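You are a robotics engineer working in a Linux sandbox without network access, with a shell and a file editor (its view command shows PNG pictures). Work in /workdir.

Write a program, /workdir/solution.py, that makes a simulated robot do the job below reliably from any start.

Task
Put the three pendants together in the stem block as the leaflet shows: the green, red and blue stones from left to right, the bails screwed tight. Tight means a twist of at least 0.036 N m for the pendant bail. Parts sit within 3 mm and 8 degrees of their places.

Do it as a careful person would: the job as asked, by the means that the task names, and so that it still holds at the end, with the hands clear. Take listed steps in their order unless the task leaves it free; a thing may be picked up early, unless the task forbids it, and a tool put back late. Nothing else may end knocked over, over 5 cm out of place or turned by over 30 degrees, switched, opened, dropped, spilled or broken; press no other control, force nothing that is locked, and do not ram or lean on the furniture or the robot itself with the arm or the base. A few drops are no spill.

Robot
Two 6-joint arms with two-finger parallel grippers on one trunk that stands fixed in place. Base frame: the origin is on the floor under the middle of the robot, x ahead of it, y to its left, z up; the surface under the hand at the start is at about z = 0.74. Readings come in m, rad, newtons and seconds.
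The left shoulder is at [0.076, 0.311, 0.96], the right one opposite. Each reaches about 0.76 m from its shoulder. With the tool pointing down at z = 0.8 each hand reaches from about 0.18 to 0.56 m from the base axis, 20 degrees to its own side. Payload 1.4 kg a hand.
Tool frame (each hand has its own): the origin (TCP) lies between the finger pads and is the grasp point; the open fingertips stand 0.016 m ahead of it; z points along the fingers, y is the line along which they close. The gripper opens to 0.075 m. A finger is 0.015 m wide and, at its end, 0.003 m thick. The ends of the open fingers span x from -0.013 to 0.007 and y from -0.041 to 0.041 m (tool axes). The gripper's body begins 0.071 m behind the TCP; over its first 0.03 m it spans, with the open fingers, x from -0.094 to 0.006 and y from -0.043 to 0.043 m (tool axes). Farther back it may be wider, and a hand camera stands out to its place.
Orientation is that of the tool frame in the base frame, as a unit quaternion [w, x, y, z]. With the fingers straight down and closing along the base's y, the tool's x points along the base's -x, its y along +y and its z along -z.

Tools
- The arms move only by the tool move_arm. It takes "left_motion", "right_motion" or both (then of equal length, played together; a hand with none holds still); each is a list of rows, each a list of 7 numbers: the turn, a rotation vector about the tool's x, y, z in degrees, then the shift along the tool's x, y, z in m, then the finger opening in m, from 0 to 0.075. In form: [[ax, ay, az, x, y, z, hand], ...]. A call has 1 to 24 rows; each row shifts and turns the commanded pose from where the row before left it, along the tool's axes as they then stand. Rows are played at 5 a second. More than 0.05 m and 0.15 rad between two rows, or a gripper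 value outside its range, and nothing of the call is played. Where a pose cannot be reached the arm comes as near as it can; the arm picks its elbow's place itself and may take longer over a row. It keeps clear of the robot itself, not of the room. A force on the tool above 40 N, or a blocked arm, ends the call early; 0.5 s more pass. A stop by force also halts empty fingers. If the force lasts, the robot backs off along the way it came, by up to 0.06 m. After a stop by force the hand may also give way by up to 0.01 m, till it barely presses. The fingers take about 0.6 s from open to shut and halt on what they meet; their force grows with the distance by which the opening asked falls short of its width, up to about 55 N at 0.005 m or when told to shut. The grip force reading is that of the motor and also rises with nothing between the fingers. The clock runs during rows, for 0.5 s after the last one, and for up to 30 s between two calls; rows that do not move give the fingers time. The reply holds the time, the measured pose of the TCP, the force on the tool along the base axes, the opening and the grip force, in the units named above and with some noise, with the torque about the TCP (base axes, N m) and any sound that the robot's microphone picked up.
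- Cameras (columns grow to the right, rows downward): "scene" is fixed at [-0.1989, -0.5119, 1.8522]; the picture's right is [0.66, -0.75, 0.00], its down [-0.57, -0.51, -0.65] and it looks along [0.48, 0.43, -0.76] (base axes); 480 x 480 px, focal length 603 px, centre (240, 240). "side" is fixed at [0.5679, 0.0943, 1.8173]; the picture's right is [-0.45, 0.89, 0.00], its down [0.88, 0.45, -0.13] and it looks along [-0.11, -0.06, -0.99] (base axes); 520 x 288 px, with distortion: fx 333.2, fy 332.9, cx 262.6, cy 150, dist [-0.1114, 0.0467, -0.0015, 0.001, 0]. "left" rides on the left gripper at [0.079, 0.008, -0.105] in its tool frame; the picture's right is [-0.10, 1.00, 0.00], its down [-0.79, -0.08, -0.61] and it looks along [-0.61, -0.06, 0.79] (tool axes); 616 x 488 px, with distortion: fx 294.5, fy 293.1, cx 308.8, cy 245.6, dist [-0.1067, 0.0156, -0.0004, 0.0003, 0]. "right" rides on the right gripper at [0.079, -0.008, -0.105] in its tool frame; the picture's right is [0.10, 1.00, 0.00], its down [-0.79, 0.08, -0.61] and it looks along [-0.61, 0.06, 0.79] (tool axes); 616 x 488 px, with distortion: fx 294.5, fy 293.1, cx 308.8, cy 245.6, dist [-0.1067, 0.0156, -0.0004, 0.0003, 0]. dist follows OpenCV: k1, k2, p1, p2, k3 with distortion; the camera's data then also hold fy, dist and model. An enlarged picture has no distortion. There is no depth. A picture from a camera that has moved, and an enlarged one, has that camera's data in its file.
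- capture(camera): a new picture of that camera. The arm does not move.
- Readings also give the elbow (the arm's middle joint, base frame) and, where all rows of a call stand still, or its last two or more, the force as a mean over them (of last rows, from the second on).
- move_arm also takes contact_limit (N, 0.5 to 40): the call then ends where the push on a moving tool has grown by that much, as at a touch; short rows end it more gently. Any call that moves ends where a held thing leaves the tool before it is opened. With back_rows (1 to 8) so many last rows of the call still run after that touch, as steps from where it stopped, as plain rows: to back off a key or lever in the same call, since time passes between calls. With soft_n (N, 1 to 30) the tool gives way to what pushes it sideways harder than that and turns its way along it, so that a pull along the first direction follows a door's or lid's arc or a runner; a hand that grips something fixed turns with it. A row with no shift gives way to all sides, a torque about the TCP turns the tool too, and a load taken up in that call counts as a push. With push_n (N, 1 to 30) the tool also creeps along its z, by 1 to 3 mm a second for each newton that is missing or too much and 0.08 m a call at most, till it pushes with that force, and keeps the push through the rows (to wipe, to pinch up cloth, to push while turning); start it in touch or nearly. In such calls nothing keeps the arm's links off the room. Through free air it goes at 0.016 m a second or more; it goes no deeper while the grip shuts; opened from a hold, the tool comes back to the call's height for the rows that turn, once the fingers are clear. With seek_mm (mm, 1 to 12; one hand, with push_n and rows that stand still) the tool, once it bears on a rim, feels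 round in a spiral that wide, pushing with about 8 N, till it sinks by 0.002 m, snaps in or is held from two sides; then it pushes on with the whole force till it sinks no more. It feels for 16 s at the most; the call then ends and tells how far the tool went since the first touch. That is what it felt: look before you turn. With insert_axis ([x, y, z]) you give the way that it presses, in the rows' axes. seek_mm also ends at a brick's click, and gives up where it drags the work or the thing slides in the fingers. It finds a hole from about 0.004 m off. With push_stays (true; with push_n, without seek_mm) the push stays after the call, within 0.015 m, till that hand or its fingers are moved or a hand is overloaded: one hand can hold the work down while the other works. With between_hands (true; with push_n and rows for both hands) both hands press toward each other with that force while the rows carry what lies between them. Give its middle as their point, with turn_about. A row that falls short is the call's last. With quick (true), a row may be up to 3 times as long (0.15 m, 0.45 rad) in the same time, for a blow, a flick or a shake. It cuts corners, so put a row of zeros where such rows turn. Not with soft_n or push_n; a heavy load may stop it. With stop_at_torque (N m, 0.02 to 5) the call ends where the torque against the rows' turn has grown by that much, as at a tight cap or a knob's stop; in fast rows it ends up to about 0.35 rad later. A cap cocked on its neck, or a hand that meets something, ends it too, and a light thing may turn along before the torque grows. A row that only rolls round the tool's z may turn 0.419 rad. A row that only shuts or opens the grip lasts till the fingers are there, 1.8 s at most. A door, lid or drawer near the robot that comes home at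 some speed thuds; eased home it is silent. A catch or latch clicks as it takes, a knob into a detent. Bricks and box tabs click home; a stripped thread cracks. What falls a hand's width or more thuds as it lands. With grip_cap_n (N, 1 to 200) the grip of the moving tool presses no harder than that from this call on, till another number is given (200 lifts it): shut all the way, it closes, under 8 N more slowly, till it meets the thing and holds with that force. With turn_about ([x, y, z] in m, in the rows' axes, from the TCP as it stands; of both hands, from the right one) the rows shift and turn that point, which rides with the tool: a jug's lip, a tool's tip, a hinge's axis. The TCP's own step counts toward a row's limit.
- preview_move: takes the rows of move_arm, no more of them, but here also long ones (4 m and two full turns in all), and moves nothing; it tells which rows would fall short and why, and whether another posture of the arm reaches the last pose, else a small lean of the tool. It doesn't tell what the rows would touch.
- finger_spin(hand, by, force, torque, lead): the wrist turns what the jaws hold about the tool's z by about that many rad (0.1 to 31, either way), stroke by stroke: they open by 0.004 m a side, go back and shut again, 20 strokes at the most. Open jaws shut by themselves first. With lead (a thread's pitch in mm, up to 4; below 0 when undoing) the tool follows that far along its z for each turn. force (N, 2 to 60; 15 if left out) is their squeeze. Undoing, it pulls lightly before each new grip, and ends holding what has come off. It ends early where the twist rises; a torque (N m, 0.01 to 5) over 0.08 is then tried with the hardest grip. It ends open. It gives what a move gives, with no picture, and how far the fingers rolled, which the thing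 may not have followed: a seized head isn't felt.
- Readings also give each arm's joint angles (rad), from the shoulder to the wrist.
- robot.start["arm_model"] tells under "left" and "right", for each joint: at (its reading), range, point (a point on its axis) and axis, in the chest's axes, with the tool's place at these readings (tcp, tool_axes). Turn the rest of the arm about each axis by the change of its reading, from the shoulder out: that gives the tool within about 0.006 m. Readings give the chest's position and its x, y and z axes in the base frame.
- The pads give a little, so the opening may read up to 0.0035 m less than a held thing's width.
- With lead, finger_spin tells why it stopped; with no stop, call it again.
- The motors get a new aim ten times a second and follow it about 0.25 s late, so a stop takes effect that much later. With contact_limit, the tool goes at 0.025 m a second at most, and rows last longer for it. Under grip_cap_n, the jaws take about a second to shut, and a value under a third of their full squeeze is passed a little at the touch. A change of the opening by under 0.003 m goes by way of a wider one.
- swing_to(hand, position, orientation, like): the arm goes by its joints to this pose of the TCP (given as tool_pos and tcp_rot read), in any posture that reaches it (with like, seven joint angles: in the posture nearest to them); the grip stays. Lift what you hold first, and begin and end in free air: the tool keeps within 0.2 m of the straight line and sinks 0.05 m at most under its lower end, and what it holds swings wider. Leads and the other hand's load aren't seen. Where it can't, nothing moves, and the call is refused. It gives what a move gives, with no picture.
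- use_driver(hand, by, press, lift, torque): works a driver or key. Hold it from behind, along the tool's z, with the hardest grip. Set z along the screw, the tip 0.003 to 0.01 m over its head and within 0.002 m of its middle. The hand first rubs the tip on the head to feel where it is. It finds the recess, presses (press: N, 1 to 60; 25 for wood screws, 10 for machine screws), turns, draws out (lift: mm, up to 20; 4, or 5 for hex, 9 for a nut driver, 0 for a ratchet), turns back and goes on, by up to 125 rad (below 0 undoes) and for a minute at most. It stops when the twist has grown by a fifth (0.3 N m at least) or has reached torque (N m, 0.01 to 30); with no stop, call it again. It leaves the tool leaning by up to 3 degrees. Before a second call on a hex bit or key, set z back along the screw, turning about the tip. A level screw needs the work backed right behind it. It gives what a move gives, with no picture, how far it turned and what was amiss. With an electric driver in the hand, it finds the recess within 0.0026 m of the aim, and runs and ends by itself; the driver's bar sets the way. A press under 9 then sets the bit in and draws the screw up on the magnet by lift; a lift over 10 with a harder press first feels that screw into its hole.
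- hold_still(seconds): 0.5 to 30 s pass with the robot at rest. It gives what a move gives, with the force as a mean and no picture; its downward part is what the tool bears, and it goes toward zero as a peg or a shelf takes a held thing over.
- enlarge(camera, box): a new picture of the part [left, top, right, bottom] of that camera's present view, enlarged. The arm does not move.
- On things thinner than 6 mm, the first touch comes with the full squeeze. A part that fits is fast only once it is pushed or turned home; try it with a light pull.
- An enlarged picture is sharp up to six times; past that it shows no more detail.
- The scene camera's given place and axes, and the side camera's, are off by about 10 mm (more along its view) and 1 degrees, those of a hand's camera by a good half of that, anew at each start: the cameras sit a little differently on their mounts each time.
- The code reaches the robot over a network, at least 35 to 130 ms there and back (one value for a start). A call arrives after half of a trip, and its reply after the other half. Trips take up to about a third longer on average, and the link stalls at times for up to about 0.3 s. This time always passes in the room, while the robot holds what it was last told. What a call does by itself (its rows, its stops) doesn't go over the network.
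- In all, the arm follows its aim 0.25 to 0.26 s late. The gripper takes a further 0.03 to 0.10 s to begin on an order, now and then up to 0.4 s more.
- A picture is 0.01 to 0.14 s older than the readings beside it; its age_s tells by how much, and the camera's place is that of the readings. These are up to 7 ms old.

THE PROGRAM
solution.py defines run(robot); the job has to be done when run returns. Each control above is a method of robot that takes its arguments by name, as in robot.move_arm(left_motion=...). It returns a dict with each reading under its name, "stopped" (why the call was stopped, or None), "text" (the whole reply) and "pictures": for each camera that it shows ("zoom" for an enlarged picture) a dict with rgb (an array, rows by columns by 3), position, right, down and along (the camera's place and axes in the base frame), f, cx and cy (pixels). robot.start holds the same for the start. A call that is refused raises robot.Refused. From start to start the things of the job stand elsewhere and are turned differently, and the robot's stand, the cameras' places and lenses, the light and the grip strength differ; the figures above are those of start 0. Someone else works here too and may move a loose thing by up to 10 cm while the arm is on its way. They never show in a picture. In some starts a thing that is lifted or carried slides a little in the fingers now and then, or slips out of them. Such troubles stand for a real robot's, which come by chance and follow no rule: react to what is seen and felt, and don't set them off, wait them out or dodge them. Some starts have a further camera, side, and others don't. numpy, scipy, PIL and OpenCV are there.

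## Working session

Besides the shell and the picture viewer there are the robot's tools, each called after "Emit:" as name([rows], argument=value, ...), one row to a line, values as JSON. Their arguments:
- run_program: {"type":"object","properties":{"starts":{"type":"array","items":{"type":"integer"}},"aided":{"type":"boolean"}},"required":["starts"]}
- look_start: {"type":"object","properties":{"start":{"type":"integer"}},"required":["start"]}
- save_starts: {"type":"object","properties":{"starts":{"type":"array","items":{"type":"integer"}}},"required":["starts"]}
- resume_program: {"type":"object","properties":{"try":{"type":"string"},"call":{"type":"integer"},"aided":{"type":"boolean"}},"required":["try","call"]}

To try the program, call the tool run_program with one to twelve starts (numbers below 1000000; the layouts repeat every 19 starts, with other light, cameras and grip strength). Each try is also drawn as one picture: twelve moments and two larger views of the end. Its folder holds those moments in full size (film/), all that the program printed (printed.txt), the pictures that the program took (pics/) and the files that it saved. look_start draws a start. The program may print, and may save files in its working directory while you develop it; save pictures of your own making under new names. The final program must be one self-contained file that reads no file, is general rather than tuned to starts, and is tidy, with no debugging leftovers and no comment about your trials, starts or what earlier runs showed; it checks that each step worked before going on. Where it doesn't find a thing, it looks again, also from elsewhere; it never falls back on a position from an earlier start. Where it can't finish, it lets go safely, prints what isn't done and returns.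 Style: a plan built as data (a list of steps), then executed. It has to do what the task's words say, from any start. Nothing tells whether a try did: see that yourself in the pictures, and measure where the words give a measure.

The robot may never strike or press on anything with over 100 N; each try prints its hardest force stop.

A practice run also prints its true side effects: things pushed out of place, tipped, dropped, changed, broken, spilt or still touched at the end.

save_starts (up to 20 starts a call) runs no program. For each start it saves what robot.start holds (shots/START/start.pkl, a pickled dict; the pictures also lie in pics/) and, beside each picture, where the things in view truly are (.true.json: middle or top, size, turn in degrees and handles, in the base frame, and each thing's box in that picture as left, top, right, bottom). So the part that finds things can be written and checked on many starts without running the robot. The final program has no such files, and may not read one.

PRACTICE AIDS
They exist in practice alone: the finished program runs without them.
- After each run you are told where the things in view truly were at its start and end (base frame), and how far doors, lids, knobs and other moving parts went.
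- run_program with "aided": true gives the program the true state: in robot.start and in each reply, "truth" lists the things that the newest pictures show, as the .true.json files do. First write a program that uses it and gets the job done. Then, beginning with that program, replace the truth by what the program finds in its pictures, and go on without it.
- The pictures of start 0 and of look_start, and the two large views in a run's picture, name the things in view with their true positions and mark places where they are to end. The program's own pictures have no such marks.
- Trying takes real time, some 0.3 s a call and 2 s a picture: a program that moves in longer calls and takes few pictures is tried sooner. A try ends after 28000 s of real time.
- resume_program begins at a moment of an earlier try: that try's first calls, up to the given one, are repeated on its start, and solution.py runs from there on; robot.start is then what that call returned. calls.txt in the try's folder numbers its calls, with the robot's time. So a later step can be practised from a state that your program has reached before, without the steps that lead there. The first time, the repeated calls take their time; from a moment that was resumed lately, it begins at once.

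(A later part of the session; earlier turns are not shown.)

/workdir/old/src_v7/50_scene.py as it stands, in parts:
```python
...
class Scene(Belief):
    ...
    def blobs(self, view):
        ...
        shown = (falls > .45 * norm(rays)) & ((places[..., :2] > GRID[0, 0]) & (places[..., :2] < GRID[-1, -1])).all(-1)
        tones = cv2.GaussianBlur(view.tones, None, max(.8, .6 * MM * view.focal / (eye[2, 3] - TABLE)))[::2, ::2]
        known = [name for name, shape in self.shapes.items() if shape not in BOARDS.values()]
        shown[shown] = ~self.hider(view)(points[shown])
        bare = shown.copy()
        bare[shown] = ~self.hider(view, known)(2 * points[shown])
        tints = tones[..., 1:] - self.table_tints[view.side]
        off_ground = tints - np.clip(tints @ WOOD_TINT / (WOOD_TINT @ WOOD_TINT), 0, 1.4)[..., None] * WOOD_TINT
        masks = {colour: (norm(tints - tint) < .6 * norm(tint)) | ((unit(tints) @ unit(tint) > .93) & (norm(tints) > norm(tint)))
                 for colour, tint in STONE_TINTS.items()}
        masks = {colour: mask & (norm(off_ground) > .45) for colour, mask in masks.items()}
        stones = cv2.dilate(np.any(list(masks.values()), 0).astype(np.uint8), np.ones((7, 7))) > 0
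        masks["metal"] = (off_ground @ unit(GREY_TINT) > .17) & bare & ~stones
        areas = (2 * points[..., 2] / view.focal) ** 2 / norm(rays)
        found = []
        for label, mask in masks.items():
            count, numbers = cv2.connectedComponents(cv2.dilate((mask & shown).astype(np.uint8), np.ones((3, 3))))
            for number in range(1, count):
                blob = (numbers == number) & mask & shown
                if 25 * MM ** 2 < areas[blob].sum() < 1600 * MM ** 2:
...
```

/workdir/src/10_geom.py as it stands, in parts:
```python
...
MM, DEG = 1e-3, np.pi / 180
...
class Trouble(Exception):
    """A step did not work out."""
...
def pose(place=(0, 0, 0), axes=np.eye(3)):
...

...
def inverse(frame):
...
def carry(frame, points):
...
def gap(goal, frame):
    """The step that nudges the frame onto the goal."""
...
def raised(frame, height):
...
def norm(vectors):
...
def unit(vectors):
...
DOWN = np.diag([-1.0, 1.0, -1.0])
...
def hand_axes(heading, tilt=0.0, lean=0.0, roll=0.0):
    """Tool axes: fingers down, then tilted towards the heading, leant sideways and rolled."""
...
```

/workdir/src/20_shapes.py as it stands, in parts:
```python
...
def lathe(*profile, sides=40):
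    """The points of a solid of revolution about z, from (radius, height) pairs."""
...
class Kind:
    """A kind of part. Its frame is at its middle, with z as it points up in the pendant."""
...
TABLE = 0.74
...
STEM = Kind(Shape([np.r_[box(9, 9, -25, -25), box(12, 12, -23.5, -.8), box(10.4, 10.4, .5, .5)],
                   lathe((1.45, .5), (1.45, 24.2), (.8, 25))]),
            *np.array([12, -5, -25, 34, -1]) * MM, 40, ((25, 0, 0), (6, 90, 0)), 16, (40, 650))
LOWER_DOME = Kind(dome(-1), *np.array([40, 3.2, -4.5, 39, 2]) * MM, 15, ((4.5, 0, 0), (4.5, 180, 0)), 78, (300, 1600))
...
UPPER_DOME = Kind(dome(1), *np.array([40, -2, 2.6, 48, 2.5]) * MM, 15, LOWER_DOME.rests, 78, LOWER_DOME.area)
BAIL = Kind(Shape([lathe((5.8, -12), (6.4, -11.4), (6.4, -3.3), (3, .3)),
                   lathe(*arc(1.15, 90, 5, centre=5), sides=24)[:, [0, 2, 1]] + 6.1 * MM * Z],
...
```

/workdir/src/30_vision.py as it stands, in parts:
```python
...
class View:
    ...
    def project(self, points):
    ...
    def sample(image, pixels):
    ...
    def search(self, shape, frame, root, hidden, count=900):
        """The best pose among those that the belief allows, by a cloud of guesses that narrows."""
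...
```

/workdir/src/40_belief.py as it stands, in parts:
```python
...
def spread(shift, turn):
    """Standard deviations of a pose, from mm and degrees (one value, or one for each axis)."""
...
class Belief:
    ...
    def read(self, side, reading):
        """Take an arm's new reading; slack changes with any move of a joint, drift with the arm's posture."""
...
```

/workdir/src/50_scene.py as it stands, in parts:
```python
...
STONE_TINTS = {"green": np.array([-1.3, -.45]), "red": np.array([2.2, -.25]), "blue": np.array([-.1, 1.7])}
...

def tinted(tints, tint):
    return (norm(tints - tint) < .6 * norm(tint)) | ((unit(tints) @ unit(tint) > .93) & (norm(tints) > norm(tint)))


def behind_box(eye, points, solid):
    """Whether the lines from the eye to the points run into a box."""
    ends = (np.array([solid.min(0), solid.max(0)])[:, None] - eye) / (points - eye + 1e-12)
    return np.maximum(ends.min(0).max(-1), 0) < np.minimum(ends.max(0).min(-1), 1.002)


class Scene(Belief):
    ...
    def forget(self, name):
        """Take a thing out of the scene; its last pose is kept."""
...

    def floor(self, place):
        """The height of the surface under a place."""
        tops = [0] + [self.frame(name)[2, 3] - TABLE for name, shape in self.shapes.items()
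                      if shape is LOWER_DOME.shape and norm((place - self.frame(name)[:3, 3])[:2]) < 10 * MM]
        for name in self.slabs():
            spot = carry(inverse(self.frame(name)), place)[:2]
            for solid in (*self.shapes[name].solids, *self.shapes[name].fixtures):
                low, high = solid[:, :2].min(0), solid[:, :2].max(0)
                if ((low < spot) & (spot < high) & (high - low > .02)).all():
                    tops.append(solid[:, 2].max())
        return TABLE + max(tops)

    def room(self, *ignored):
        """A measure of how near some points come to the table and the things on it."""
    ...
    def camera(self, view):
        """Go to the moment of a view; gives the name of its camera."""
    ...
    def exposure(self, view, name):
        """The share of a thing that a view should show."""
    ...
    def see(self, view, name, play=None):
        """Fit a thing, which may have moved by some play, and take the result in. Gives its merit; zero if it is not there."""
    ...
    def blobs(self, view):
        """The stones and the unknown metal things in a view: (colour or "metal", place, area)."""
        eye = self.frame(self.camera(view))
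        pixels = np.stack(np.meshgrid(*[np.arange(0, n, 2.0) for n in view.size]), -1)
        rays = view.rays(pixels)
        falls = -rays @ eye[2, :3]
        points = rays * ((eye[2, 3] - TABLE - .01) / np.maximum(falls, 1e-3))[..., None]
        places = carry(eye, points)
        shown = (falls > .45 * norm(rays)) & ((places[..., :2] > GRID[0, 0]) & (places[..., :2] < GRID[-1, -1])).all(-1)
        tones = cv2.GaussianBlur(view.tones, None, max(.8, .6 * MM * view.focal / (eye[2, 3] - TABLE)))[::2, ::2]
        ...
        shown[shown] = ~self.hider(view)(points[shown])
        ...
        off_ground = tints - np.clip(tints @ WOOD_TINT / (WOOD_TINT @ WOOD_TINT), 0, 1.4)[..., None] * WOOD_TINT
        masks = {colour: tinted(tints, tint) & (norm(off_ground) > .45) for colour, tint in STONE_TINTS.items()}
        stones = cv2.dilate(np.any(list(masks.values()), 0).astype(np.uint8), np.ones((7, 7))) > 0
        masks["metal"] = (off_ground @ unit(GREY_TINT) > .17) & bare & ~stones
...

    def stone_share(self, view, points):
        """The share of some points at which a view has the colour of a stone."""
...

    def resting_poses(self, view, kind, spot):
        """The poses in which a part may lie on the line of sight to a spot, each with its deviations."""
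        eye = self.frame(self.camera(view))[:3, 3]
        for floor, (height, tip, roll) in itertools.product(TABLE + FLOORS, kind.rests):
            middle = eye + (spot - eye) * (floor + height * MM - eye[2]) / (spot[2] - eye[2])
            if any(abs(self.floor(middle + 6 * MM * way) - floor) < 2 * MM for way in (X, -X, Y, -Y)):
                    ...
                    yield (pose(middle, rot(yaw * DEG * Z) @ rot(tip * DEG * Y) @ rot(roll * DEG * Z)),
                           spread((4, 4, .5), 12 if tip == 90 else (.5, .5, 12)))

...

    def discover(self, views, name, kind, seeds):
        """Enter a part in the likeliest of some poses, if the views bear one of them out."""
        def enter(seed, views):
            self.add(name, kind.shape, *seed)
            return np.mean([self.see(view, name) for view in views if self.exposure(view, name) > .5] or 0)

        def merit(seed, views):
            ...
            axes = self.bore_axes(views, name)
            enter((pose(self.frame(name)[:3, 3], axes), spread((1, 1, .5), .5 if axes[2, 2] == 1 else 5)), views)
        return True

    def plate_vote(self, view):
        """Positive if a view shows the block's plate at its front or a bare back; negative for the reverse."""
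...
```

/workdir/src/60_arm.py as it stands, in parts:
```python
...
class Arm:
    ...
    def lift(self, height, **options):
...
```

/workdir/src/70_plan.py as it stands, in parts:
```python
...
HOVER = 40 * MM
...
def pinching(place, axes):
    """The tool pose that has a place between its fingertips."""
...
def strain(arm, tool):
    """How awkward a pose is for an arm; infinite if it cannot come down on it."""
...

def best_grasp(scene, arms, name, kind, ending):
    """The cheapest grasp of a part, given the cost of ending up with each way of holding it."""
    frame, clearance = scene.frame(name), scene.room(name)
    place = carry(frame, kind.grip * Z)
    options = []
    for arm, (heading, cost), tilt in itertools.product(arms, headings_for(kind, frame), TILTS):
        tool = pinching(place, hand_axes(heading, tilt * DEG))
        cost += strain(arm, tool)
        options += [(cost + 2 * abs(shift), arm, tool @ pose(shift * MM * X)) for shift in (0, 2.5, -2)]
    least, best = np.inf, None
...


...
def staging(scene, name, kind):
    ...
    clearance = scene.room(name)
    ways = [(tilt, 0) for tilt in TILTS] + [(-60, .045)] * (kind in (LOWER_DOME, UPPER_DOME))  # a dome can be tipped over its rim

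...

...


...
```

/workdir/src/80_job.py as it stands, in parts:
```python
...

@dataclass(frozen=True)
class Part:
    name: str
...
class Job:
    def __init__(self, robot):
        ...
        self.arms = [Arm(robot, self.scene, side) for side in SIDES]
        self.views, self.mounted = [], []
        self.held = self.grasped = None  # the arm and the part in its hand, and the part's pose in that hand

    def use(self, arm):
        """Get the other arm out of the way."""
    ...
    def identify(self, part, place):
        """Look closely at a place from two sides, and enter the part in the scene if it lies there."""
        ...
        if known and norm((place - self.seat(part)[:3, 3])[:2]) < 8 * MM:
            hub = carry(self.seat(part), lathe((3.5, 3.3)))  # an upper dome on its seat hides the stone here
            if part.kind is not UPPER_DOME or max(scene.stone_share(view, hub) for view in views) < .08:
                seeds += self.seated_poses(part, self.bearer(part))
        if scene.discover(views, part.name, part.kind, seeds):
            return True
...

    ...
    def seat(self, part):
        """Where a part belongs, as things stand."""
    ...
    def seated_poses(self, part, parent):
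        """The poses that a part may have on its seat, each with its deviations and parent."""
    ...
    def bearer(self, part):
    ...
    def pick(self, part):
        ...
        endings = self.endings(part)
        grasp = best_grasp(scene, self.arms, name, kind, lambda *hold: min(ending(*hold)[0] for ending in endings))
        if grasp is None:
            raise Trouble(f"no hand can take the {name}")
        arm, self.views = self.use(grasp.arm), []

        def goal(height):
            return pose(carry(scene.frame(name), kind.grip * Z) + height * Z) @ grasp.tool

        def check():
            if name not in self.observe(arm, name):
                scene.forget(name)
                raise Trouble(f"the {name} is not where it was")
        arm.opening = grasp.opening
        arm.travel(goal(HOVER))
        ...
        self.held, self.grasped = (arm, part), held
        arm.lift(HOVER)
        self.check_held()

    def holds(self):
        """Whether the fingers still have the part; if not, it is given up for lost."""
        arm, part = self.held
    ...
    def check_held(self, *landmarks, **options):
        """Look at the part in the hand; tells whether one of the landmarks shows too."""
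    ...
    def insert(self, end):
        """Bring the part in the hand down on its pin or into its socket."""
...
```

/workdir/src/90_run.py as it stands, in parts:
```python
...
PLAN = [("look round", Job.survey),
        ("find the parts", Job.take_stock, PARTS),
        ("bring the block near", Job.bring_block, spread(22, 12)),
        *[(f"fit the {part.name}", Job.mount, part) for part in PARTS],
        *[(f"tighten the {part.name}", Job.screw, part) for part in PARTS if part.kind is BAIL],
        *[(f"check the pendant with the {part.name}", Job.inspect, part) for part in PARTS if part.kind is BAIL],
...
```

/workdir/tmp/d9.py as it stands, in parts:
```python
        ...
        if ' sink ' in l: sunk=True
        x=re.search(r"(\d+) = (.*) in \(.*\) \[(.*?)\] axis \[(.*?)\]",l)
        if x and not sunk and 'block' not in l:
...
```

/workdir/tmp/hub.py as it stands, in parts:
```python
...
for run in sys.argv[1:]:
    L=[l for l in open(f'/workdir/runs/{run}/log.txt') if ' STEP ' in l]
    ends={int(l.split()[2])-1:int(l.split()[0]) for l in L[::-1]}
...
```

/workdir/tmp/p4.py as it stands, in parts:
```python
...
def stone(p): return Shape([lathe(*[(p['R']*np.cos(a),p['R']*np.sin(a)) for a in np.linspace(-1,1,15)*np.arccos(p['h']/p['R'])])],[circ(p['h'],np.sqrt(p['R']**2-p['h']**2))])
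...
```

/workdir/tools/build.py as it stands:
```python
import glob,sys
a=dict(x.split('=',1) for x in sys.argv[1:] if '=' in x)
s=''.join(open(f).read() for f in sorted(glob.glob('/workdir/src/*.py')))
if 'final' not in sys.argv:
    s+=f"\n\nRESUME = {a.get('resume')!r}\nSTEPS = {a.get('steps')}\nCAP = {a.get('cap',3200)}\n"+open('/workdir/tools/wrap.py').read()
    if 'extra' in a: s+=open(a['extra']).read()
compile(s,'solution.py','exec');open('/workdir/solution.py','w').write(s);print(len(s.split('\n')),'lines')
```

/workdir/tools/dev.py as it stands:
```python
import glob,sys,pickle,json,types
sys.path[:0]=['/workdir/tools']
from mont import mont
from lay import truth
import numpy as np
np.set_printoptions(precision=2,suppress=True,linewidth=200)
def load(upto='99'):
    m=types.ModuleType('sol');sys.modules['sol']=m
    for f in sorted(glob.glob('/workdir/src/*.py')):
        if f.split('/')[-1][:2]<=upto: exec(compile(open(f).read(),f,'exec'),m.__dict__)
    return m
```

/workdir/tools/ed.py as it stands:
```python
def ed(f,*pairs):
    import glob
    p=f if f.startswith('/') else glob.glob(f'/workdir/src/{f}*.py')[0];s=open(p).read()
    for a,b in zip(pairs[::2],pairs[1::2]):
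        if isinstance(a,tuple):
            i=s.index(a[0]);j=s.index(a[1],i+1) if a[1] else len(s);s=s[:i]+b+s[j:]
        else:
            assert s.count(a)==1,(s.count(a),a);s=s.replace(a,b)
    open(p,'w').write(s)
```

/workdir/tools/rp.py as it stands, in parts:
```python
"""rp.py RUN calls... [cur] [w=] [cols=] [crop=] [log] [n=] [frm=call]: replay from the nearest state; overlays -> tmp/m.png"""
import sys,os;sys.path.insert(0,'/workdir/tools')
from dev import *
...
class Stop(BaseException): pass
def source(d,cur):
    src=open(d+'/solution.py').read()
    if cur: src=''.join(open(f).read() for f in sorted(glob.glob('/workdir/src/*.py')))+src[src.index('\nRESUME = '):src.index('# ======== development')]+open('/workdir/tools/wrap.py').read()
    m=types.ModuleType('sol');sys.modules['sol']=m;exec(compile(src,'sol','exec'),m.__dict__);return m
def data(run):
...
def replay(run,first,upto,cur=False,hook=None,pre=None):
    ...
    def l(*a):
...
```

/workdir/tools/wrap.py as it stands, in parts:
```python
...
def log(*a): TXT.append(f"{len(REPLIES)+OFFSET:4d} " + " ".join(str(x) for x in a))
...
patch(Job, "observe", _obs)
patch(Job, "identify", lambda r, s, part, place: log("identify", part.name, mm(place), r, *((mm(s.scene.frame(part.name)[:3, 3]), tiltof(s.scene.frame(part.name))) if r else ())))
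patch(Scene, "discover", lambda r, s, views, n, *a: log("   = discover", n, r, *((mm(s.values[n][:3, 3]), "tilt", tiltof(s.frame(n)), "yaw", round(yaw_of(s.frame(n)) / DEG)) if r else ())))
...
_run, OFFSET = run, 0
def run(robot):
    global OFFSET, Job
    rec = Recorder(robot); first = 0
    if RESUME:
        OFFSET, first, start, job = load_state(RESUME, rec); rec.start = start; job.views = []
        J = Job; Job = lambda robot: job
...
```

```bash
cd /workdir && cat > tmp/e1.py <<'E'
import sys;sys.path.insert(0,'/workdir/tools')
from ed import ed
ed('50','''    def floor(self, place):
        """The height of the surface under a place."""
        tops = [0] + [self.frame(name)[2, 3] - TABLE for name, shape in self.shapes.items()
                      if shape is LOWER_DOME.shape and norm((place - self.frame(name)[:3, 3])[:2]) < 10 * MM]
''','''    def floor(self, place):
        """The height of the surface under a place."""
        tops = [0] + [LOWER_DOME.seat for name, shape in self.shapes.items()
                      if shape is STEM.shape and self.parents[name] == "block" and norm((place - self.frame(name)[:3, 3])[:2]) < 10 * MM]
''',
'''        eye = self.frame(self.camera(view))[:3, 3]
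        for floor, (height, tip, roll)''','''        eye = self.frame(self.camera(view))[:3, 3]
        level, lying, leaning = spread((4, 4, .5), (.5, .5, 12)), spread((4, 4, .5), 12), spread((4, 4, 3), 12)
        for floor, (height, tip, roll)''',
'''                           spread((4, 4, .5), 12 if tip == 90 else (.5, .5, 12)))''',
'''                           leaning if kind in DOMES else lying if tip == 90 else level)''')
ed('20','''BAIL = Kind(''','''DOMES = LOWER_DOME, UPPER_DOME
BAIL = Kind(''')
ed('70','(kind in (LOWER_DOME, UPPER_DOME))','(kind in DOMES)',
'''def best_grasp(scene, arms, name, kind, ending):
    """The cheapest grasp of a part, given the cost of ending up with each way of holding it."""
    frame, clearance = scene.frame(name), scene.room(name)
    place = carry(frame, kind.grip * Z)
''','''def best_grasp(scene, arms, name, kind, ending, failed):
    """The cheapest grasp of a part, given the cost of ending up with each way of holding it, and the grasps that have failed."""
    frame, clearance = scene.frame(name), scene.room(name)
    place = carry(frame, kind.grip * Z)
    rise = np.clip(scene.floor(place) + 4.2 * MM - place[2], 0, 3 * MM) * (kind in DOMES)  # the fingertips only just touch down
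''',
'''        tool = pinching(place, hand_axes(heading, tilt * DEG))
        cost += strain(arm, tool)
''','''        tool = pinching(place + rise * Z, hand_axes(heading, tilt * DEG))
        cost += strain(arm, tool) + sum(20 for old in failed if old.arm is arm and norm(gap(old.tool, tool)[3:]) < 25 * DEG)
''')
ed('80','self.views, self.mounted = [], []','self.views, self.mounted, self.failed = [], [], []',
'for ending in endings))\n','for ending in endings), self.failed)\n',
'''        arm, self.views = self.use(grasp.arm), []
''','''        arm, self.views = self.use(grasp.arm), []
        self.failed.append(grasp)
''',
'''                scene.forget(name)
                raise Trouble(f"the {name} is not where it was")''','''                scene.forget(name)
                self.failed.remove(grasp)
                raise Trouble(f"the {name} is not where it was")''',
'''        arm.lift(HOVER)
        self.check_held()

''','''        arm.lift(HOVER)
        self.check_held()
        self.failed = []

''')
ed('70','@dataclass\nclass Grasp','@dataclass(eq=False)\nclass Grasp')
E
python tmp/e1.py; sed -i 's/job.views = \[\]/job.views = []; job.failed = getattr(job, "failed", [])/' tools/wrap.py
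cat > tmp/idf.py <<'E'
"""idf.py RUN call part x y : identify from the two views that end at call"""
import sys,re;sys.path.insert(0,'/workdir/tools')
from rp import *
def go(run,c):
    line=[l for l in open(f'/workdir/runs/{run}/log.txt') if l.split()[0]==str(c) and ' identify ' in l][0]
    name=re.search(r'identify (.*?) \[',line)[1];place=np.array(re.search(r'\[(.*?)\]',line)[1].split(),float)/1e3
    def pre(m):
        def mount(job,part):
            d,start,R,base,files=data(run);ns=[n for n in files if n<=c][-2:]
            m.RB.n=ns[0]-2;m.OFFSET=m.RB.n
            m.Job.use=lambda s,arm:arm
            job.identify([p for p in m.PARTS if p.name==name][0],place);raise Stop
        m.PLAN[:]=[(t,mount,None) for t,*a in m.PLAN]
    m=replay(run,c,c,True,None,pre)
    d,start,R,base,files=data(run);T=R[c-1-base][2]['truth'];T=T if isinstance(T,list) else T.get('things',T)
    t=min([t for t in T if name.split()[-1] in t['name'] and 'b' != t['name'].split()[-1][0] or name.split()[-1] in ('bail','stone') and name.split()[-1] in t['name']],key=lambda t:np.linalg.norm(t['centre']-place))
    print(run,c,'true',t['centre'],t['tilt'],*[re.sub(r' +',' ',l)[:100] if 'Trace' not in l else l for l in m.TXT if re.search('identify|Trace|fit '+name,l)],sep=' | ',flush=True)
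for a in sys.argv[1:]:
    r,c=a.split(':');go(r,int(c))
E
grep -H "identify.*dome.*True" runs/03[0-3]*/log.txt | awk '{print $1,$2,$3}' | sed 's#runs/##; s#/log.txt: *#:#' | awk '{print $1}' | tr '\n' ' '; echo; python tmp/idf.py 033_start235:816 033_start239:840 033_start241:537
```

```text
030_start220:572 030_start220:599 030_start220:685 030_start220:710 030_start220:746 030_start220:790 030_start220:821 030_start220:848 030_start220:881 030_start220:920 030_start220:992 030_start220:1018 030_start220:1044 030_start220:1071 030_start220:1097 030_start220:1123 030_start220:1154 030_start220:1242 030_start220:1269 030_start220:1305 030_start220:1332 030_start220:1359 030_start220:1387 030_start220:1415 030_start220:1442 031_start222:637 031_start226:359 032_start222:658 033_start234:353 033_start234:466 033_start234:551 033_start235:520 033_start235:615 033_start235:696 033_start239:630 033_start239:741 033_start241:311 033_start242:553 033_start242:678 033_start242:801 
033_start235 | 816 | true | [0.432, -0.154, 0.75] | 16 |  816 fit right upper dome: sup 0.74 sur 1.6 d [-1.8 0.3 -0.3] [ -5.1 -15.6 7.5]  |  816 fit right upper dome: sup 0.75 sur 0.8 d [ 0.8 -1.4 -1.1] [-0.7 0. 0.7]  |  816 identify right upper dome [ 423.3 -152.8 750. ] True [ 427.1 -156.9 742.8] 163.7
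033_start239 | 840 | true | [0.43, -0.172, 0.751] | 19 |  840 fit right upper dome: sup 0.72 sur 1.8 d [-2.6 0.7 1.5] [ -4.2 -18.2 -3.8]  |  840 fit right upper dome: sup 0.73 sur 1.6 d [-1.3 0.7 0.4] [ 2.2 -1.5 -6. ]  |  840 identify right upper dome [ 427. -166.8 750. ] True [ 430.1 -171.1 745.6] 160.8
033_start241 | 537 | true | [0.559, 0.403, 0.754] | 167 |  537 fit middle lower dome: sup 0.66 sur 1.2 d [-1.4 -1.2 -0.8] [-7. 11.6 -0.8]  |  537 fit middle lower dome: sup 0.81 sur 1.8 d [-0.4 -3.2 2.8] [-0.8 -0.6 -0.9]  |  537 identify middle lower dome [562.8 407.2 750. ] True [555.5 406. 755.3] 13.4
```

```bash
cd /workdir && cat > tmp/e1.py <<'E'
import sys;sys.path.insert(0,'/workdir/tools')
from ed import ed
ed('50',('    def stone_share(','    def resting_poses('),'''    def tones_at(self, view, points):
        pixels = view.project(carry(inverse(self.frame(self.camera(view))), points))
        return view.sample(cv2.GaussianBlur(view.tones, None, 1), pixels[None])[0]

    def stone_share(self, view, points):
        """The share of some points at which a view has the colour of a stone."""
        tints = self.tones_at(view, points)[:, 1:] - self.table_tints[view.side]
        return max(tinted(tints, tint).mean() for tint in STONE_TINTS.values())

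''',
'''    def discover(''','''    def dome_pose(self, views, name):
        """Of the two poses that a dome's rim allows, the one in which its hub looks solid."""
        up, frame = 1 if self.shapes[name] is UPPER_DOME.shape else -1, self.frame(name)

        def unevenness(frame):
            hub = carry(raised(frame, .9 * MM), lathe((3.7, 3.5 * up)))
            return sum(norm(self.tones_at(view, hub).std(0)) for view in views)
        log("identify uneven", unevenness(frame).round(2), unevenness(frame @ pose(-7.3 * up * MM * Z, DOWN)).round(2))
        return min(frame, frame @ pose(-7.3 * up * MM * Z, DOWN), key=unevenness)

    def discover(''',
'''.5 if axes[2, 2] == 1 else 5)), views)
''','''.5 if axes[2, 2] == 1 else 5)), views)
        if kind in DOMES and self.parents[name] is None:
            enter((self.dome_pose(views, name), spread(1, 2)), views)
''')
E
python tmp/e1.py; sed -n '/def stone_share/,/def resting_poses/p' src/50_scene.py | tail -4; sed -i "s/'identify|Trace|fit '+name/'identify|Trace'/" tmp/idf.py
(python tmp/idf.py 033_start235:816 033_start239:840 033_start241:537 031_start226:359 033_start234:353 033_start234:466 033_start234:551 033_start235:520 > tmp/h1.txt 2>&1 &); python tmp/idf.py 033_start235:615 033_start235:696 033_start239:630 033_start239:741 033_start241:311 033_start242:553 033_start242:678 033_start242:801 030_start220:572; sleep 5; cat tmp/h1.txt
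```

```text
        tints = self.tones_at(view, points)[:, 1:] - self.table_tints[view.side]
        return max(tinted(tints, tint).mean() for tint in STONE_TINTS.values())

    def resting_poses(self, view, kind, spot):
033_start235 | 615 | true | [0.531, -0.193, 0.753] | 0 |  615 identify uneven 0.08 1.01 |  615 identify middle upper dome [ 521.4 -198.2 750. ] True [ 524.3 -196.6 754.1] 0.3
033_start235 | 696 | true | [0.534, -0.185, 0.753] | 0 |  696 identify uneven 0.09 0.92 |  696 identify middle upper dome [ 527.1 -195.9 750. ] True [ 526.8 -189.2 754. ] 0.4
033_start239 | 630 | true | [0.48, -0.06, 0.744] | 0 |  630 identify uneven 0.06 0.97 |  630 identify left upper dome [470.1 -56.2 750. ] True [477. -58.4 745.3] 0.1
033_start239 | 741 | true | [0.57, -0.224, 0.767] | 0 |  741 identify middle upper dome [ 568.4 -222.6 750. ] True [ 568.2 -222.5 767. ] 0.5
033_start241 | 311 | true | [0.527, 0.435, 0.753] | 180 |  311 identify uneven 0.07 0.83 |  311 identify left lower dome [520. 434.4 750. ] True [523.7 436.7 753.7] 0.4
033_start242 | 553 | true | [0.521, -0.162, 0.744] | 0 |  553 identify uneven 0.07 0.98 |  553 identify left upper dome [ 517.1 -169. 750. ] True [ 517. -166.6 744.3] 0.4
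033_start242 | 678 | true | [0.524, -0.245, 0.753] | 0 |  678 identify uneven 0.08 0.84 |  678 identify middle upper dome [ 517.7 -248.6 750. ] True [ 518.9 -249.1 753.8] 0.6
033_start242 | 801 | true | [0.539, -0.331, 0.753] | 0 |  801 identify uneven 0.06 0.85 |  801 identify right upper dome [ 532.2 -336.1 750. ] True [ 532.9 -334.8 754.1] 0.2
030_start220 | 572 | true | [0.415, -0.104, 0.744] | 180 |  572 identify uneven 0.94 0.2 |  572 identify middle upper dome [ 443.8 -116.5 750. ] True [ 413.9 -100.8 743.5] 179.9
033_start235 | 816 | true | [0.432, -0.154, 0.75] | 16 |  816 identify uneven 1.13 0.26 |  816 identify right upper dome [ 423.3 -152.8 750. ] True [ 425.1 -156.3 749.7] 16.4
033_start239 | 840 | true | [0.43, -0.172, 0.751] | 19 |  840 identify uneven 1.08 0.1 |  840 identify right upper dome [ 427. -166.8 750. ] True [ 427.7 -170.5 752.5] 19.5
033_start241 | 537 | true | [0.559, 0.403, 0.754] | 167 |  537 identify uneven 0.26 0.76 |  537 identify middle lower dome [562.8 407.2 750. ] True [555.5 405.9 755.5] 12.9
031_start226 | 359 | true | [0.462, -0.011, 0.744] | 180 |  359 identify uneven 0.05 0.81 |  359 identify middle lower dome [456.1 -12.2 750. ] True [458.4 -13. 742.8] 1.4
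033_start234 | 353 | true | [0.497, 0.291, 0.753] | 180 |  353 identify uneven 0.07 0.72 |  353 identify left lower dome [490.8 284.7 750. ] True [496.7 289.8 753.2] 0.2
033_start234 | 466 | true | [0.333, -0.014, 0.764] | 0 |  466 identify uneven 0.87 1.03 |  466 identify middle lower dome [345.2 -21.1 750. ] True [334.1 -1.6 744.1] 5.2
033_start234 | 551 | true | [0.328, -0.008, 0.764] | 0 |  551 identify uneven 0.11 0.96 |  551 identify middle lower dome [328.3 -12.8 750. ] True [328.3 -8.2 764.5] 179.9
033_start235 | 520 | true | [0.58, -0.178, 0.767] | 0 |  520 identify left upper dome [ 575.3 -182.6 750. ] True [ 573.6 -182.5 767. ] 0.4
```

```bash
cd /workdir && cat > tmp/e1.py <<'E'
import sys;sys.path.insert(0,'/workdir/tools')
from ed import ed
ed('50',('    def tones_at(','    def resting_poses('),'',
('    def dome_pose(','    def discover('),'''    def hub_doubt(self, view, name):
        """How little a dome's hub looks like solid metal. Its rim alone does not tell which way up it lies."""
        up = 1 if self.shapes[name] is UPPER_DOME.shape else -1
        hub = carry(inverse(self.frame(self.camera(view))) @ raised(self.frame(name), .9 * MM), lathe((3.7, 3.5 * up)))
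        tones = view.sample(cv2.GaussianBlur(view.tones, None, 1), view.project(hub)[None])[0]
        if sys._getframe(2).f_code.co_name != "merit": log("identify uneven", norm(tones.std(0)).round(2))
        return np.clip(norm(tones.std(0)) - .2, 0, .3)

''',
'''        if kind in DOMES and self.parents[name] is None:
            enter((self.dome_pose(views, name), spread(1, 2)), views)
''','',
'''            return np.mean([self.see(view, name) for view in views if self.exposure(view, name) > .5] or 0)
''','''            merits = {view: self.see(view, name) for view in views if self.exposure(view, name) > .5}
            return np.mean([merit - (kind in DOMES and self.hub_doubt(view, name)) for view, merit in merits.items()] or 0)
''',
'''        masks = {colour: tinted(tints, tint) & (norm(off_ground) > .45) for colour, tint in STONE_TINTS.items()}
''','''        masks = {colour: (norm(tints - tint) < .6 * norm(tint)) | ((unit(tints) @ unit(tint) > .93) & (norm(tints) > norm(tint)))
                 for colour, tint in STONE_TINTS.items()}
        masks = {colour: mask & (norm(off_ground) > .45) for colour, mask in masks.items()}
''',('def tinted(','def behind_box('),'')
ed('80',('            hub = carry(self.seat(part)','        if scene.discover(views'),'''            seeds += self.seated_poses(part, self.bearer(part))
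''')
E
python tmp/e1.py; sed -i "s/'identify|Trace'/'identify|Trace|fit '+name/; s/\[:100\]/[:100].split(' d [')[0].replace(name,'').replace(str(c),'').replace('identify','')/" tmp/idf.py
(python tmp/idf.py 033_start235:816 033_start239:840 033_start241:537 031_start226:359 033_start234:353 033_start234:466 033_start234:551 033_start235:520 031_start222:637 030_start212:636 > tmp/h1.txt 2>&1 &); python tmp/idf.py 033_start235:615 033_start235:696 033_start239:630 033_start239:741 033_start241:311 033_start242:553 033_start242:678 033_start242:801 030_start220:572; sleep 15; cat tmp/h1.txt
```

```text
033_start235 | 615 | true | [0.531, -0.193, 0.753] | 0 |   fit : sup 0.81 sur 0.6 |   fit : sup 0.82 sur 0.8 |    uneven 0.04 |    uneven 0.03 |     [ 521.4 -198.2 750. ] True [ 524.3 -196.6 754.1] 0.3
033_start235 | 696 | true | [0.534, -0.185, 0.753] | 0 |   fit : sup 0.80 sur 1.4 |   fit : sup 0.76 sur 0.3 |    uneven 0.05 |    uneven 0.04 |     [ 527.1 -195.9 750. ] True [ 526.8 -189.3 754.1] 0.6
033_start239 | 630 | true | [0.48, -0.06, 0.744] | 0 |   fit : sup 0.84 sur 0.6 |   fit : sup 0.82 sur 1.1 |    uneven 0.03 |    uneven 0.03 |     [470.1 -56.2 750. ] True [477. -58.3 745.2] 0.2
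033_start239 | 741 | true | [0.57, -0.224, 0.767] | 0 |   fit : sup 0.79 sur 1.1 |   fit : sup 0.85 sur 1.1 |    uneven 0.13 |    uneven 0.04 |     [ 568.4 -222.6 750. ] True [ 568.2 -222.5 767. ] 0.5
033_start241 | 311 | true | [0.527, 0.435, 0.753] | 180 |   fit : sup 0.73 sur 0.4 |   fit : sup 0.85 sur 1.2 |    uneven 0.04 |    uneven 0.04 |     [520. 434.4 750. ] True [523.7 436.6 753.7] 0.8
033_start242 | 553 | true | [0.521, -0.162, 0.744] | 0 |   fit : sup 0.79 sur 0.6 |   fit : sup 0.84 sur 1.3 |    uneven 0.03 |    uneven 0.04 |     [ 517.1 -169. 750. ] True [ 517. -166.5 744.3] 0.4
033_start242 | 678 | true | [0.524, -0.245, 0.753] | 0 |   fit : sup 1.00 sur 1.0 |   fit : sup 0.83 sur 0.8 |    uneven 0.05 |    uneven 0.03 |     [ 517.7 -248.6 750. ] True [ 518.9 -249. 753.7] 0.2
033_start242 | 801 | true | [0.539, -0.331, 0.753] | 0 |   fit : sup 0.85 sur 2.0 |   fit : sup 0.80 sur 0.9 |    uneven 0.03 |    uneven 0.03 |     [ 532.2 -336.1 750. ] True [ 532.9 -334.8 754.1] 0.2
030_start220 | 572 | true | [0.415, -0.104, 0.744] | 180 |   fit : sup 0.82 sur 0.4 |   fit : sup 0.74 sur 1.2 |    uneven 0.05 |    uneven 0.04 |     [ 443.8 -116.5 750. ] True [ 414. -100.8 744.5] 179.8
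033_start235 | 816 | true | [0.432, -0.154, 0.75] | 16 |   fit : sup 0.70 sur 2.5 |   fit : sup 0.81 sur 1.5 |    uneven 0.05 |    uneven 0.03 |     [ 423.3 -152.8 750. ] True [ 425.7 -156.2 748.2] 16.4
033_start239 | 840 | true | [0.43, -0.172, 0.751] | 19 |   fit : sup 0.84 sur 2.7 |   fit : sup 0.78 sur 2.1 |    uneven 0.25 |    uneven 0.03 |     [ 427. -166.8 750. ] True [ 427.9 -170.3 750.7] 19.3
033_start241 | 537 | true | [0.559, 0.403, 0.754] | 167 |   fit : sup 0.66 sur 1.2 |   fit : sup 0.81 sur 1.8 |    uneven 0.07 |    uneven 0.19 |     [562.8 407.2 750. ] True [555.5 406. 755.3] 13.4
031_start226 | 359 | true | [0.462, -0.011, 0.744] | 180 |   fit : sup 0.77 sur 1.6 |   fit : sup 0.83 sur 0.9 |    uneven 0.02 |    uneven 0.03 |     [456.1 -12.2 750. ] True [458.4 -13. 743.1] 1.3
033_start234 | 353 | true | [0.497, 0.291, 0.753] | 180 |   fit : sup 0.82 sur 0.5 |   fit : sup 0.80 sur 1.1 |    uneven 0.03 |    uneven 0.03 |     [490.8 284.7 750. ] True [496.8 289.8 753.2] 0.2
033_start234 | 466 | true | [0.333, -0.014, 0.764] | 0 |   fit : sup 0.60 sur 1.5 |   fit : sup 0.81 sur 1.4 |    uneven 0.03 |    uneven 0.06 |     [345.2 -21.1 750. ] True [333.1 -13.4 763.6] 179.8
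033_start234 | 551 | true | [0.328, -0.008, 0.764] | 0 |   fit : sup 0.71 sur 2.2 |   fit : sup 0.84 sur 1.3 |    uneven 0.05 |    uneven 0.06 |     [328.3 -12.8 750. ] True [328.4 -8.2 764.6] 179.7
033_start235 | 520 | true | [0.58, -0.178, 0.767] | 0 |   fit : sup 0.83 sur 0.6 |   fit : sup 0.81 sur 0.8 |    uneven 0.04 |    uneven 0.05 |     [ 575.3 -182.6 750. ] True [ 573.6 -182.5 767. ] 0.4
031_start222 | 637 | true | [0.31, -0.052, 0.779] | 180 |     [312.3 -55.1 750. ] False
030_start212 | 636 | true | [0.294, 0.099, 0.779] | 180 |   fit : sup 0.80 sur 0.9 |   fit : sup 0.76 sur 1.4 |    uneven 0.21 |    uneven 0.17 |     [285.7 102.6 750. ] True [289.9 98.2 788.2] 0.6
```

```bash
cd /workdir && sed -i '/identify uneven/d' src/50_scene.py && for r in 234 235 239 241; do ls runs/033_start$r | grep state | tail -5 | tr '\n' ' '; echo; done
python - <<'E'
s=open('/workdir/tools/wrap.py').read()
if 'isinstance(RESUME' not in s:
    s=s.replace('''    global OFFSET, Job
''','''    global OFFSET, Job, RESUME, STEPS
    if isinstance(RESUME, str) and "," in RESUME:
        def off(p):
            d, f = p.rsplit("/", 1); n = int(f[:-4].split("_")[1]); base = int(open(d + "/log.txt").readline().split()[0])
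            R = pickle.load(open(d + "/log.pkl", "rb"))[1][:n - base]
            return abs([r[2]["t"] for r in R if "t" in r[2]][-1] - robot.start.get("t", 0))
        RESUME = min(RESUME.split(","), key=off)
    if STEPS == "one": STEPS = [int(RESUME.rsplit("state", 1)[1][:2])]
''',1)
    open('/workdir/tools/wrap.py','w').write(s)
import pickle
s,R=pickle.load(open('/workdir/runs/032_start222/log.pkl','rb'));print(s.keys(),s.get('t'))
E
```

```text
state07_390.pkl state07_456.pkl state07_546.pkl state07_603.pkl state07_658.pkl 
state14_1008.pkl state14_1109.pkl state14_743.pkl state14_806.pkl state14_907.pkl 
state14_1033.pkl state14_1132.pkl state14_767.pkl state14_830.pkl state14_932.pkl 
state07_343.pkl state07_408.pkl state07_524.pkl state07_634.pkl state07_742.pkl 
dict_keys(['stopped', 'text', 't', 'left_tool_pos', 'left_tcp_rot', 'left_force', 'left_torque', 'left_gripper_width', 'left_grip_force', 'left_joint angles', 'left_elbow', 'right_tool_pos', 'right_tcp_rot', 'right_force', 'right_torque', 'right_gripper_width', 'right_grip_force', 'right_joint angles', 'right_elbow', 'chest position', 'chest axes', '0.82 times; it has an f, cx and cy of its own', 'truth', 'pictures', 'arm_model']) 1060.5
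```

```bash
cd /workdir && R=/workdir/runs/033_start; python tools/build.py cap=3500 steps='"one"' resume=${R}234/state07_456.pkl,${R}235/state14_806.pkl,${R}239/state14_830.pkl,${R}241/state07_408.pkl
```

```text
1849 lines
```

Emit:
resume_program(try="033_start234", call=456, aided=true)

```text
start 234: the program ran to its end; ended at 972 s after 99 calls; force stops 0; side effects: none; picture: runs/034_start234/film.png
truly, at the start (base frame, m): stem block middle [0.556, -0.008, 0.75], turned 119.0 degrees; pendant stem middle [0.602, 0.335, 0.774], turned -89.0 degrees; pierced dome middle [0.537, 0.334, 0.765], turned -89.0 degrees; green stone bead middle [0.395, 0.341, 0.746], turned 152.0 degrees; pierced dome middle [0.57, -0.18, 0.767], turned -90.0 degrees; pendant stem middle [0.603, 0.265, 0.774], turned -89.0 degrees; pierced dome middle [0.538, 0.264, 0.765], turned -89.0 degrees; red stone bead middle [0.451, 0.009, 0.746], turned 162.0 degrees; pierced dome middle [0.57, -0.25, 0.767], turned -90.0 degrees; pendant stem middle [0.604, 0.195, 0.774], turned -89.0 degrees; pierced dome middle [0.539, 0.194, 0.765], turned -89.0 degrees; blue stone bead middle [0.452, 0.366, 0.755], turned 62.0 degrees; pierced dome middle [0.57, -0.32, 0.767], turned -90.0 degrees; pendant bail middle [0.422, -0.175, 0.752], turned 63.0 degrees; pendant bail middle [0.416, -0.278, 0.752], turned -34.0 degrees; pendant bail middle [0.567, -0.385, 0.752], turned 96.0 degrees
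truly, at the end (base frame, m): stem block middle [0.309, 0.014, 0.75], turned -91.0 degrees; pendant stem middle [0.311, 0.083, 0.774], turned -92.0 degrees; pierced dome middle [0.312, 0.084, 0.779], turned 97.0 degrees; green stone bead middle [0.395, 0.341, 0.746], turned 152.0 degrees; pierced dome middle [0.57, -0.18, 0.767], turned -90.0 degrees; pendant stem middle [0.31, 0.014, 0.774], turned 178.0 degrees; pierced dome middle [0.309, 0.014, 0.779], turned -85.0 degrees; red stone bead middle [0.451, 0.009, 0.746], turned 162.0 degrees; pierced dome middle [0.57, -0.25, 0.767], turned -90.0 degrees; pendant stem middle [0.308, -0.056, 0.774], turned 178.0 degrees; pierced dome middle [0.54, 0.194, 0.765], turned -89.0 degrees; blue stone bead middle [0.453, 0.366, 0.755], turned 62.0 degrees; pierced dome middle [0.57, -0.32, 0.767], turned -90.0 degrees; pendant bail middle [0.422, -0.175, 0.752], turned 63.0 degrees; pendant bail middle [0.416, -0.278, 0.752], turned -34.0 degrees; pendant bail middle [0.567, -0.385, 0.752], turned 96.0 degrees
```

Emit:
resume_program(try="033_start235", call=806, aided=true)

```text
start 235: the program ran to its end; ended at 1554 s after 31 calls; force stops 0; side effects: none; picture: runs/035_start235/film.png
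truly, at the start (base frame, m): stem block middle [0.434, 0.025, 0.75], turned 23.0 degrees; pendant stem middle [0.612, 0.356, 0.774], turned -95.0 degrees; pierced dome middle [0.548, 0.362, 0.765], turned -95.0 degrees; green stone bead middle [0.473, -0.056, 0.746], turned 101.0 degrees; pierced dome middle [0.58, -0.179, 0.767], turned -87.0 degrees; pendant stem middle [0.607, 0.287, 0.774], turned -95.0 degrees; pierced dome middle [0.542, 0.292, 0.765], turned -95.0 degrees; red stone bead middle [0.543, -0.032, 0.746], turned 162.0 degrees; pierced dome middle [0.583, -0.248, 0.767], turned -87.0 degrees; pendant stem middle [0.601, 0.217, 0.774], turned -95.0 degrees; pierced dome middle [0.536, 0.222, 0.765], turned -95.0 degrees; blue stone bead middle [0.606, 0.126, 0.746], turned 110.0 degrees; pierced dome middle [0.586, -0.318, 0.767], turned -87.0 degrees; pendant bail middle [0.394, -0.219, 0.752], turned 116.0 degrees; pendant bail middle [0.516, -0.252, 0.761], turned -129.0 degrees; pendant bail middle [0.474, -0.286, 0.761], turned -52.0 degrees
truly, at the end (base frame, m): stem block middle [0.319, 0.019, 0.75], turned -81.0 degrees; pendant stem middle [0.309, 0.089, 0.774], turned -171.0 degrees; pierced dome middle [0.31, 0.089, 0.779], turned 112.0 degrees; green stone bead middle [0.309, 0.089, 0.783], turned 144.0 degrees; pierced dome middle [0.31, 0.089, 0.788], turned -21.0 degrees; pendant stem middle [0.32, 0.019, 0.774], turned -171.0 degrees; pierced dome middle [0.321, 0.019, 0.779], turned 158.0 degrees; red stone bead middle [0.32, 0.019, 0.783], turned -12.0 degrees; pierced dome middle [0.32, 0.02, 0.788], turned 24.0 degrees; pendant stem middle [0.331, -0.05, 0.774], turned -170.0 degrees; pierced dome middle [0.332,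 -0.05, 0.779], turned -147.0 degrees; blue stone bead middle [0.331, -0.05, 0.783], turned 37.0 degrees; pierced dome middle [0.331, -0.05, 0.788], turned 80.0 degrees; pendant bail middle [0.394, -0.219, 0.752], turned 116.0 degrees; pendant bail middle [0.517, -0.252, 0.761], turned -129.0 degrees; pendant bail middle [0.474, -0.286, 0.761], turned -52.0 degrees
```

Emit:
resume_program(try="033_start239", call=830, aided=true)

```text
start 239: the program ran to its end; ended at 1858 s after 139 calls; force stops 0; side effects: none; picture: runs/036_start239/film.png
truly, at the start (base frame, m): stem block middle [0.548, 0.051, 0.75], turned 53.0 degrees; pendant stem middle [0.591, 0.377, 0.774], turned -94.0 degrees; pierced dome middle [0.526, 0.381, 0.765], turned -94.0 degrees; green stone bead middle [0.485, 0.471, 0.746], turned -136.0 degrees; pierced dome middle [0.587, -0.156, 0.767], turned -104.0 degrees; pendant stem middle [0.586, 0.307, 0.774], turned -94.0 degrees; pierced dome middle [0.521, 0.312, 0.765], turned -94.0 degrees; red stone bead middle [0.376, 0.379, 0.746], turned 32.0 degrees; pierced dome middle [0.57, -0.224, 0.767], turned -104.0 degrees; pendant stem middle [0.582, 0.238, 0.774], turned -94.0 degrees; pierced dome middle [0.517, 0.242, 0.765], turned -94.0 degrees; blue stone bead middle [0.454, 0.213, 0.755], turned 5.0 degrees; pierced dome middle [0.554, -0.292, 0.767], turned -104.0 degrees; pendant bail middle [0.462, -0.096, 0.761], turned 98.0 degrees; pendant bail middle [0.46, -0.165, 0.761], turned 28.0 degrees; pendant bail middle [0.444, -0.248, 0.761], turned 101.0 degrees
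truly, at the end (base frame, m): stem block middle [0.308, 0.02, 0.75], turned -88.0 degrees; pendant stem middle [0.305, 0.09, 0.774], turned -88.0 degrees; pierced dome middle [0.305, 0.09, 0.779], turned 108.0 degrees; green stone bead middle [0.305, 0.09, 0.783], turned 60.0 degrees; pierced dome middle [0.306, 0.09, 0.788], turned -147.0 degrees; pendant stem middle [0.309, 0.02, 0.774], turned -178.0 degrees; pierced dome middle [0.309, 0.02, 0.779], turned 77.0 degrees; red stone bead middle [0.309, 0.02, 0.783], turned 18.0 degrees; pierced dome middle [0.309, 0.019, 0.788], turned -14.0 degrees; pendant stem middle [0.311, -0.05, 0.774], turned -178.0 degrees; pierced dome middle [0.311, -0.05, 0.779], turned 47.0 degrees; blue stone bead middle [0.311, -0.05, 0.783], turned 174.0 degrees; pierced dome middle [0.31, -0.05, 0.788], turned 1.0 degrees; pendant bail middle [0.463, -0.095, 0.761], turned 98.0 degrees; pendant bail middle [0.46, -0.164, 0.761], turned 28.0 degrees; pendant bail middle [0.444, -0.247, 0.761], turned 101.0 degrees
```

Emit:
resume_program(try="033_start241", call=408, aided=true)

```text
start 241: the program ran to its end; ended at 804 s after 42 calls; force stops 0; side effects: none; picture: runs/037_start241/film.png
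truly, at the start (base frame, m): stem block middle [0.352, 0.121, 0.75], turned -47.0 degrees; pendant stem middle [0.606, 0.459, 0.774], turned -91.0 degrees; pierced dome middle [0.541, 0.461, 0.765], turned -91.0 degrees; pierced dome middle [0.584, -0.127, 0.767], turned -98.0 degrees; pendant stem middle [0.604, 0.389, 0.774], turned -91.0 degrees; pierced dome middle [0.539, 0.391, 0.765], turned -91.0 degrees; red stone bead middle [0.607, 0.038, 0.746], turned -177.0 degrees; pierced dome middle [0.574, -0.196, 0.767], turned -98.0 degrees; pendant stem middle [0.603, 0.319, 0.774], turned -91.0 degrees; pierced dome middle [0.538, 0.321, 0.765], turned -91.0 degrees; blue stone bead middle [0.638, 0.409, 0.755], turned 27.0 degrees; pierced dome middle [0.564, -0.265, 0.767], turned -98.0 degrees; pendant bail middle [0.502, 0.012, 0.752], turned 117.0 degrees; pendant bail middle [0.453, -0.021, 0.752], turned -4.0 degrees; pendant bail middle [0.523, -0.218, 0.761], turned 69.0 degrees; dome board middle [0.534, -0.19, 0.756], turned -98.0 degrees
truly, at the end (base frame, m): stem block middle [0.303, 0.016, 0.75], turned -83.0 degrees; pendant stem middle [0.296, 0.086, 0.774], turned -173.0 degrees; pierced dome middle [0.296, 0.086, 0.779], turned -63.0 degrees; pierced dome middle [0.584, -0.127, 0.767], turned -98.0 degrees; pendant stem middle [0.304, 0.016, 0.774], turned -173.0 degrees; pierced dome middle [0.305, 0.016, 0.779], turned -77.0 degrees; red stone bead middle [0.607, 0.038, 0.746], turned -177.0 degrees; pierced dome middle [0.574, -0.196, 0.767], turned -98.0 degrees; pendant stem middle [0.313, -0.053, 0.774], turned -173.0 degrees; pierced dome middle [0.537, 0.321, 0.765], turned -91.0 degrees; blue stone bead middle [0.638,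 0.409, 0.755], turned 27.0 degrees; pierced dome middle [0.564, -0.265, 0.767], turned -98.0 degrees; pendant bail middle [0.502, 0.012, 0.752], turned 117.0 degrees; pendant bail middle [0.453, -0.021, 0.752], turned -4.0 degrees; pendant bail middle [0.523, -0.218, 0.761], turned 69.0 degrees; dome board middle [0.534, -0.19, 0.756], turned -98.0 degrees
```

```bash
cd /workdir && python tools/build.py final; for r in 034_start234 036_start239; do grep -E "TROUBLE|SETDOWN|identify|grip|before|STEP" runs/$r/log.txt | sed 's/  */ /g' | cut -c1-130; done; python tools/rp.py 034_start234 555 raw w=500
```

```text
1709 lines
 456 STEP 7 fit the middle lower dome t 0
 461 identify middle lower dome [308.9 11.6 750. ] False
 482 identify middle lower dome [345.2 -20.9 750. ] True [332.4 -15.4 764.7] 179.6
 503 grip l (0, 15) -> 39.4 13.6
 503 = middle lower dome before [ 4.6 -0. 12. ] axis [45. 0.2] yaw -68.8
 505 SETDOWN
 514 grip l (np.float64(0.052000000000000005),) -> 52.3 0.1
 521 identify middle lower dome [340.9 266.9 750. ] True [364.6 311.2 744.8] 0.6
 532 grip l (0, 15) -> 39.8 11.9
 532 = middle lower dome before [-1.4 -0. 14.4] axis [15.8 0.5] yaw -178.0
 553 grip l (np.float64(0.052000000000000005),) -> 51.9 0.0
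 830 STEP 14 fit the right upper dome t 0
 835 identify right upper dome [ 410.9 -149.7 750. ] True [ 427.9 -170.4 750.5] 19.1
 862 grip r (0, 15) -> 39.0 15.4
 862 = right upper dome before [ 1.8 0.1 12.3] axis [14.2 2.7] yaw 164.8
 967 grip r (np.float64(0.052000000000000005),) -> 51.9 0.1
```

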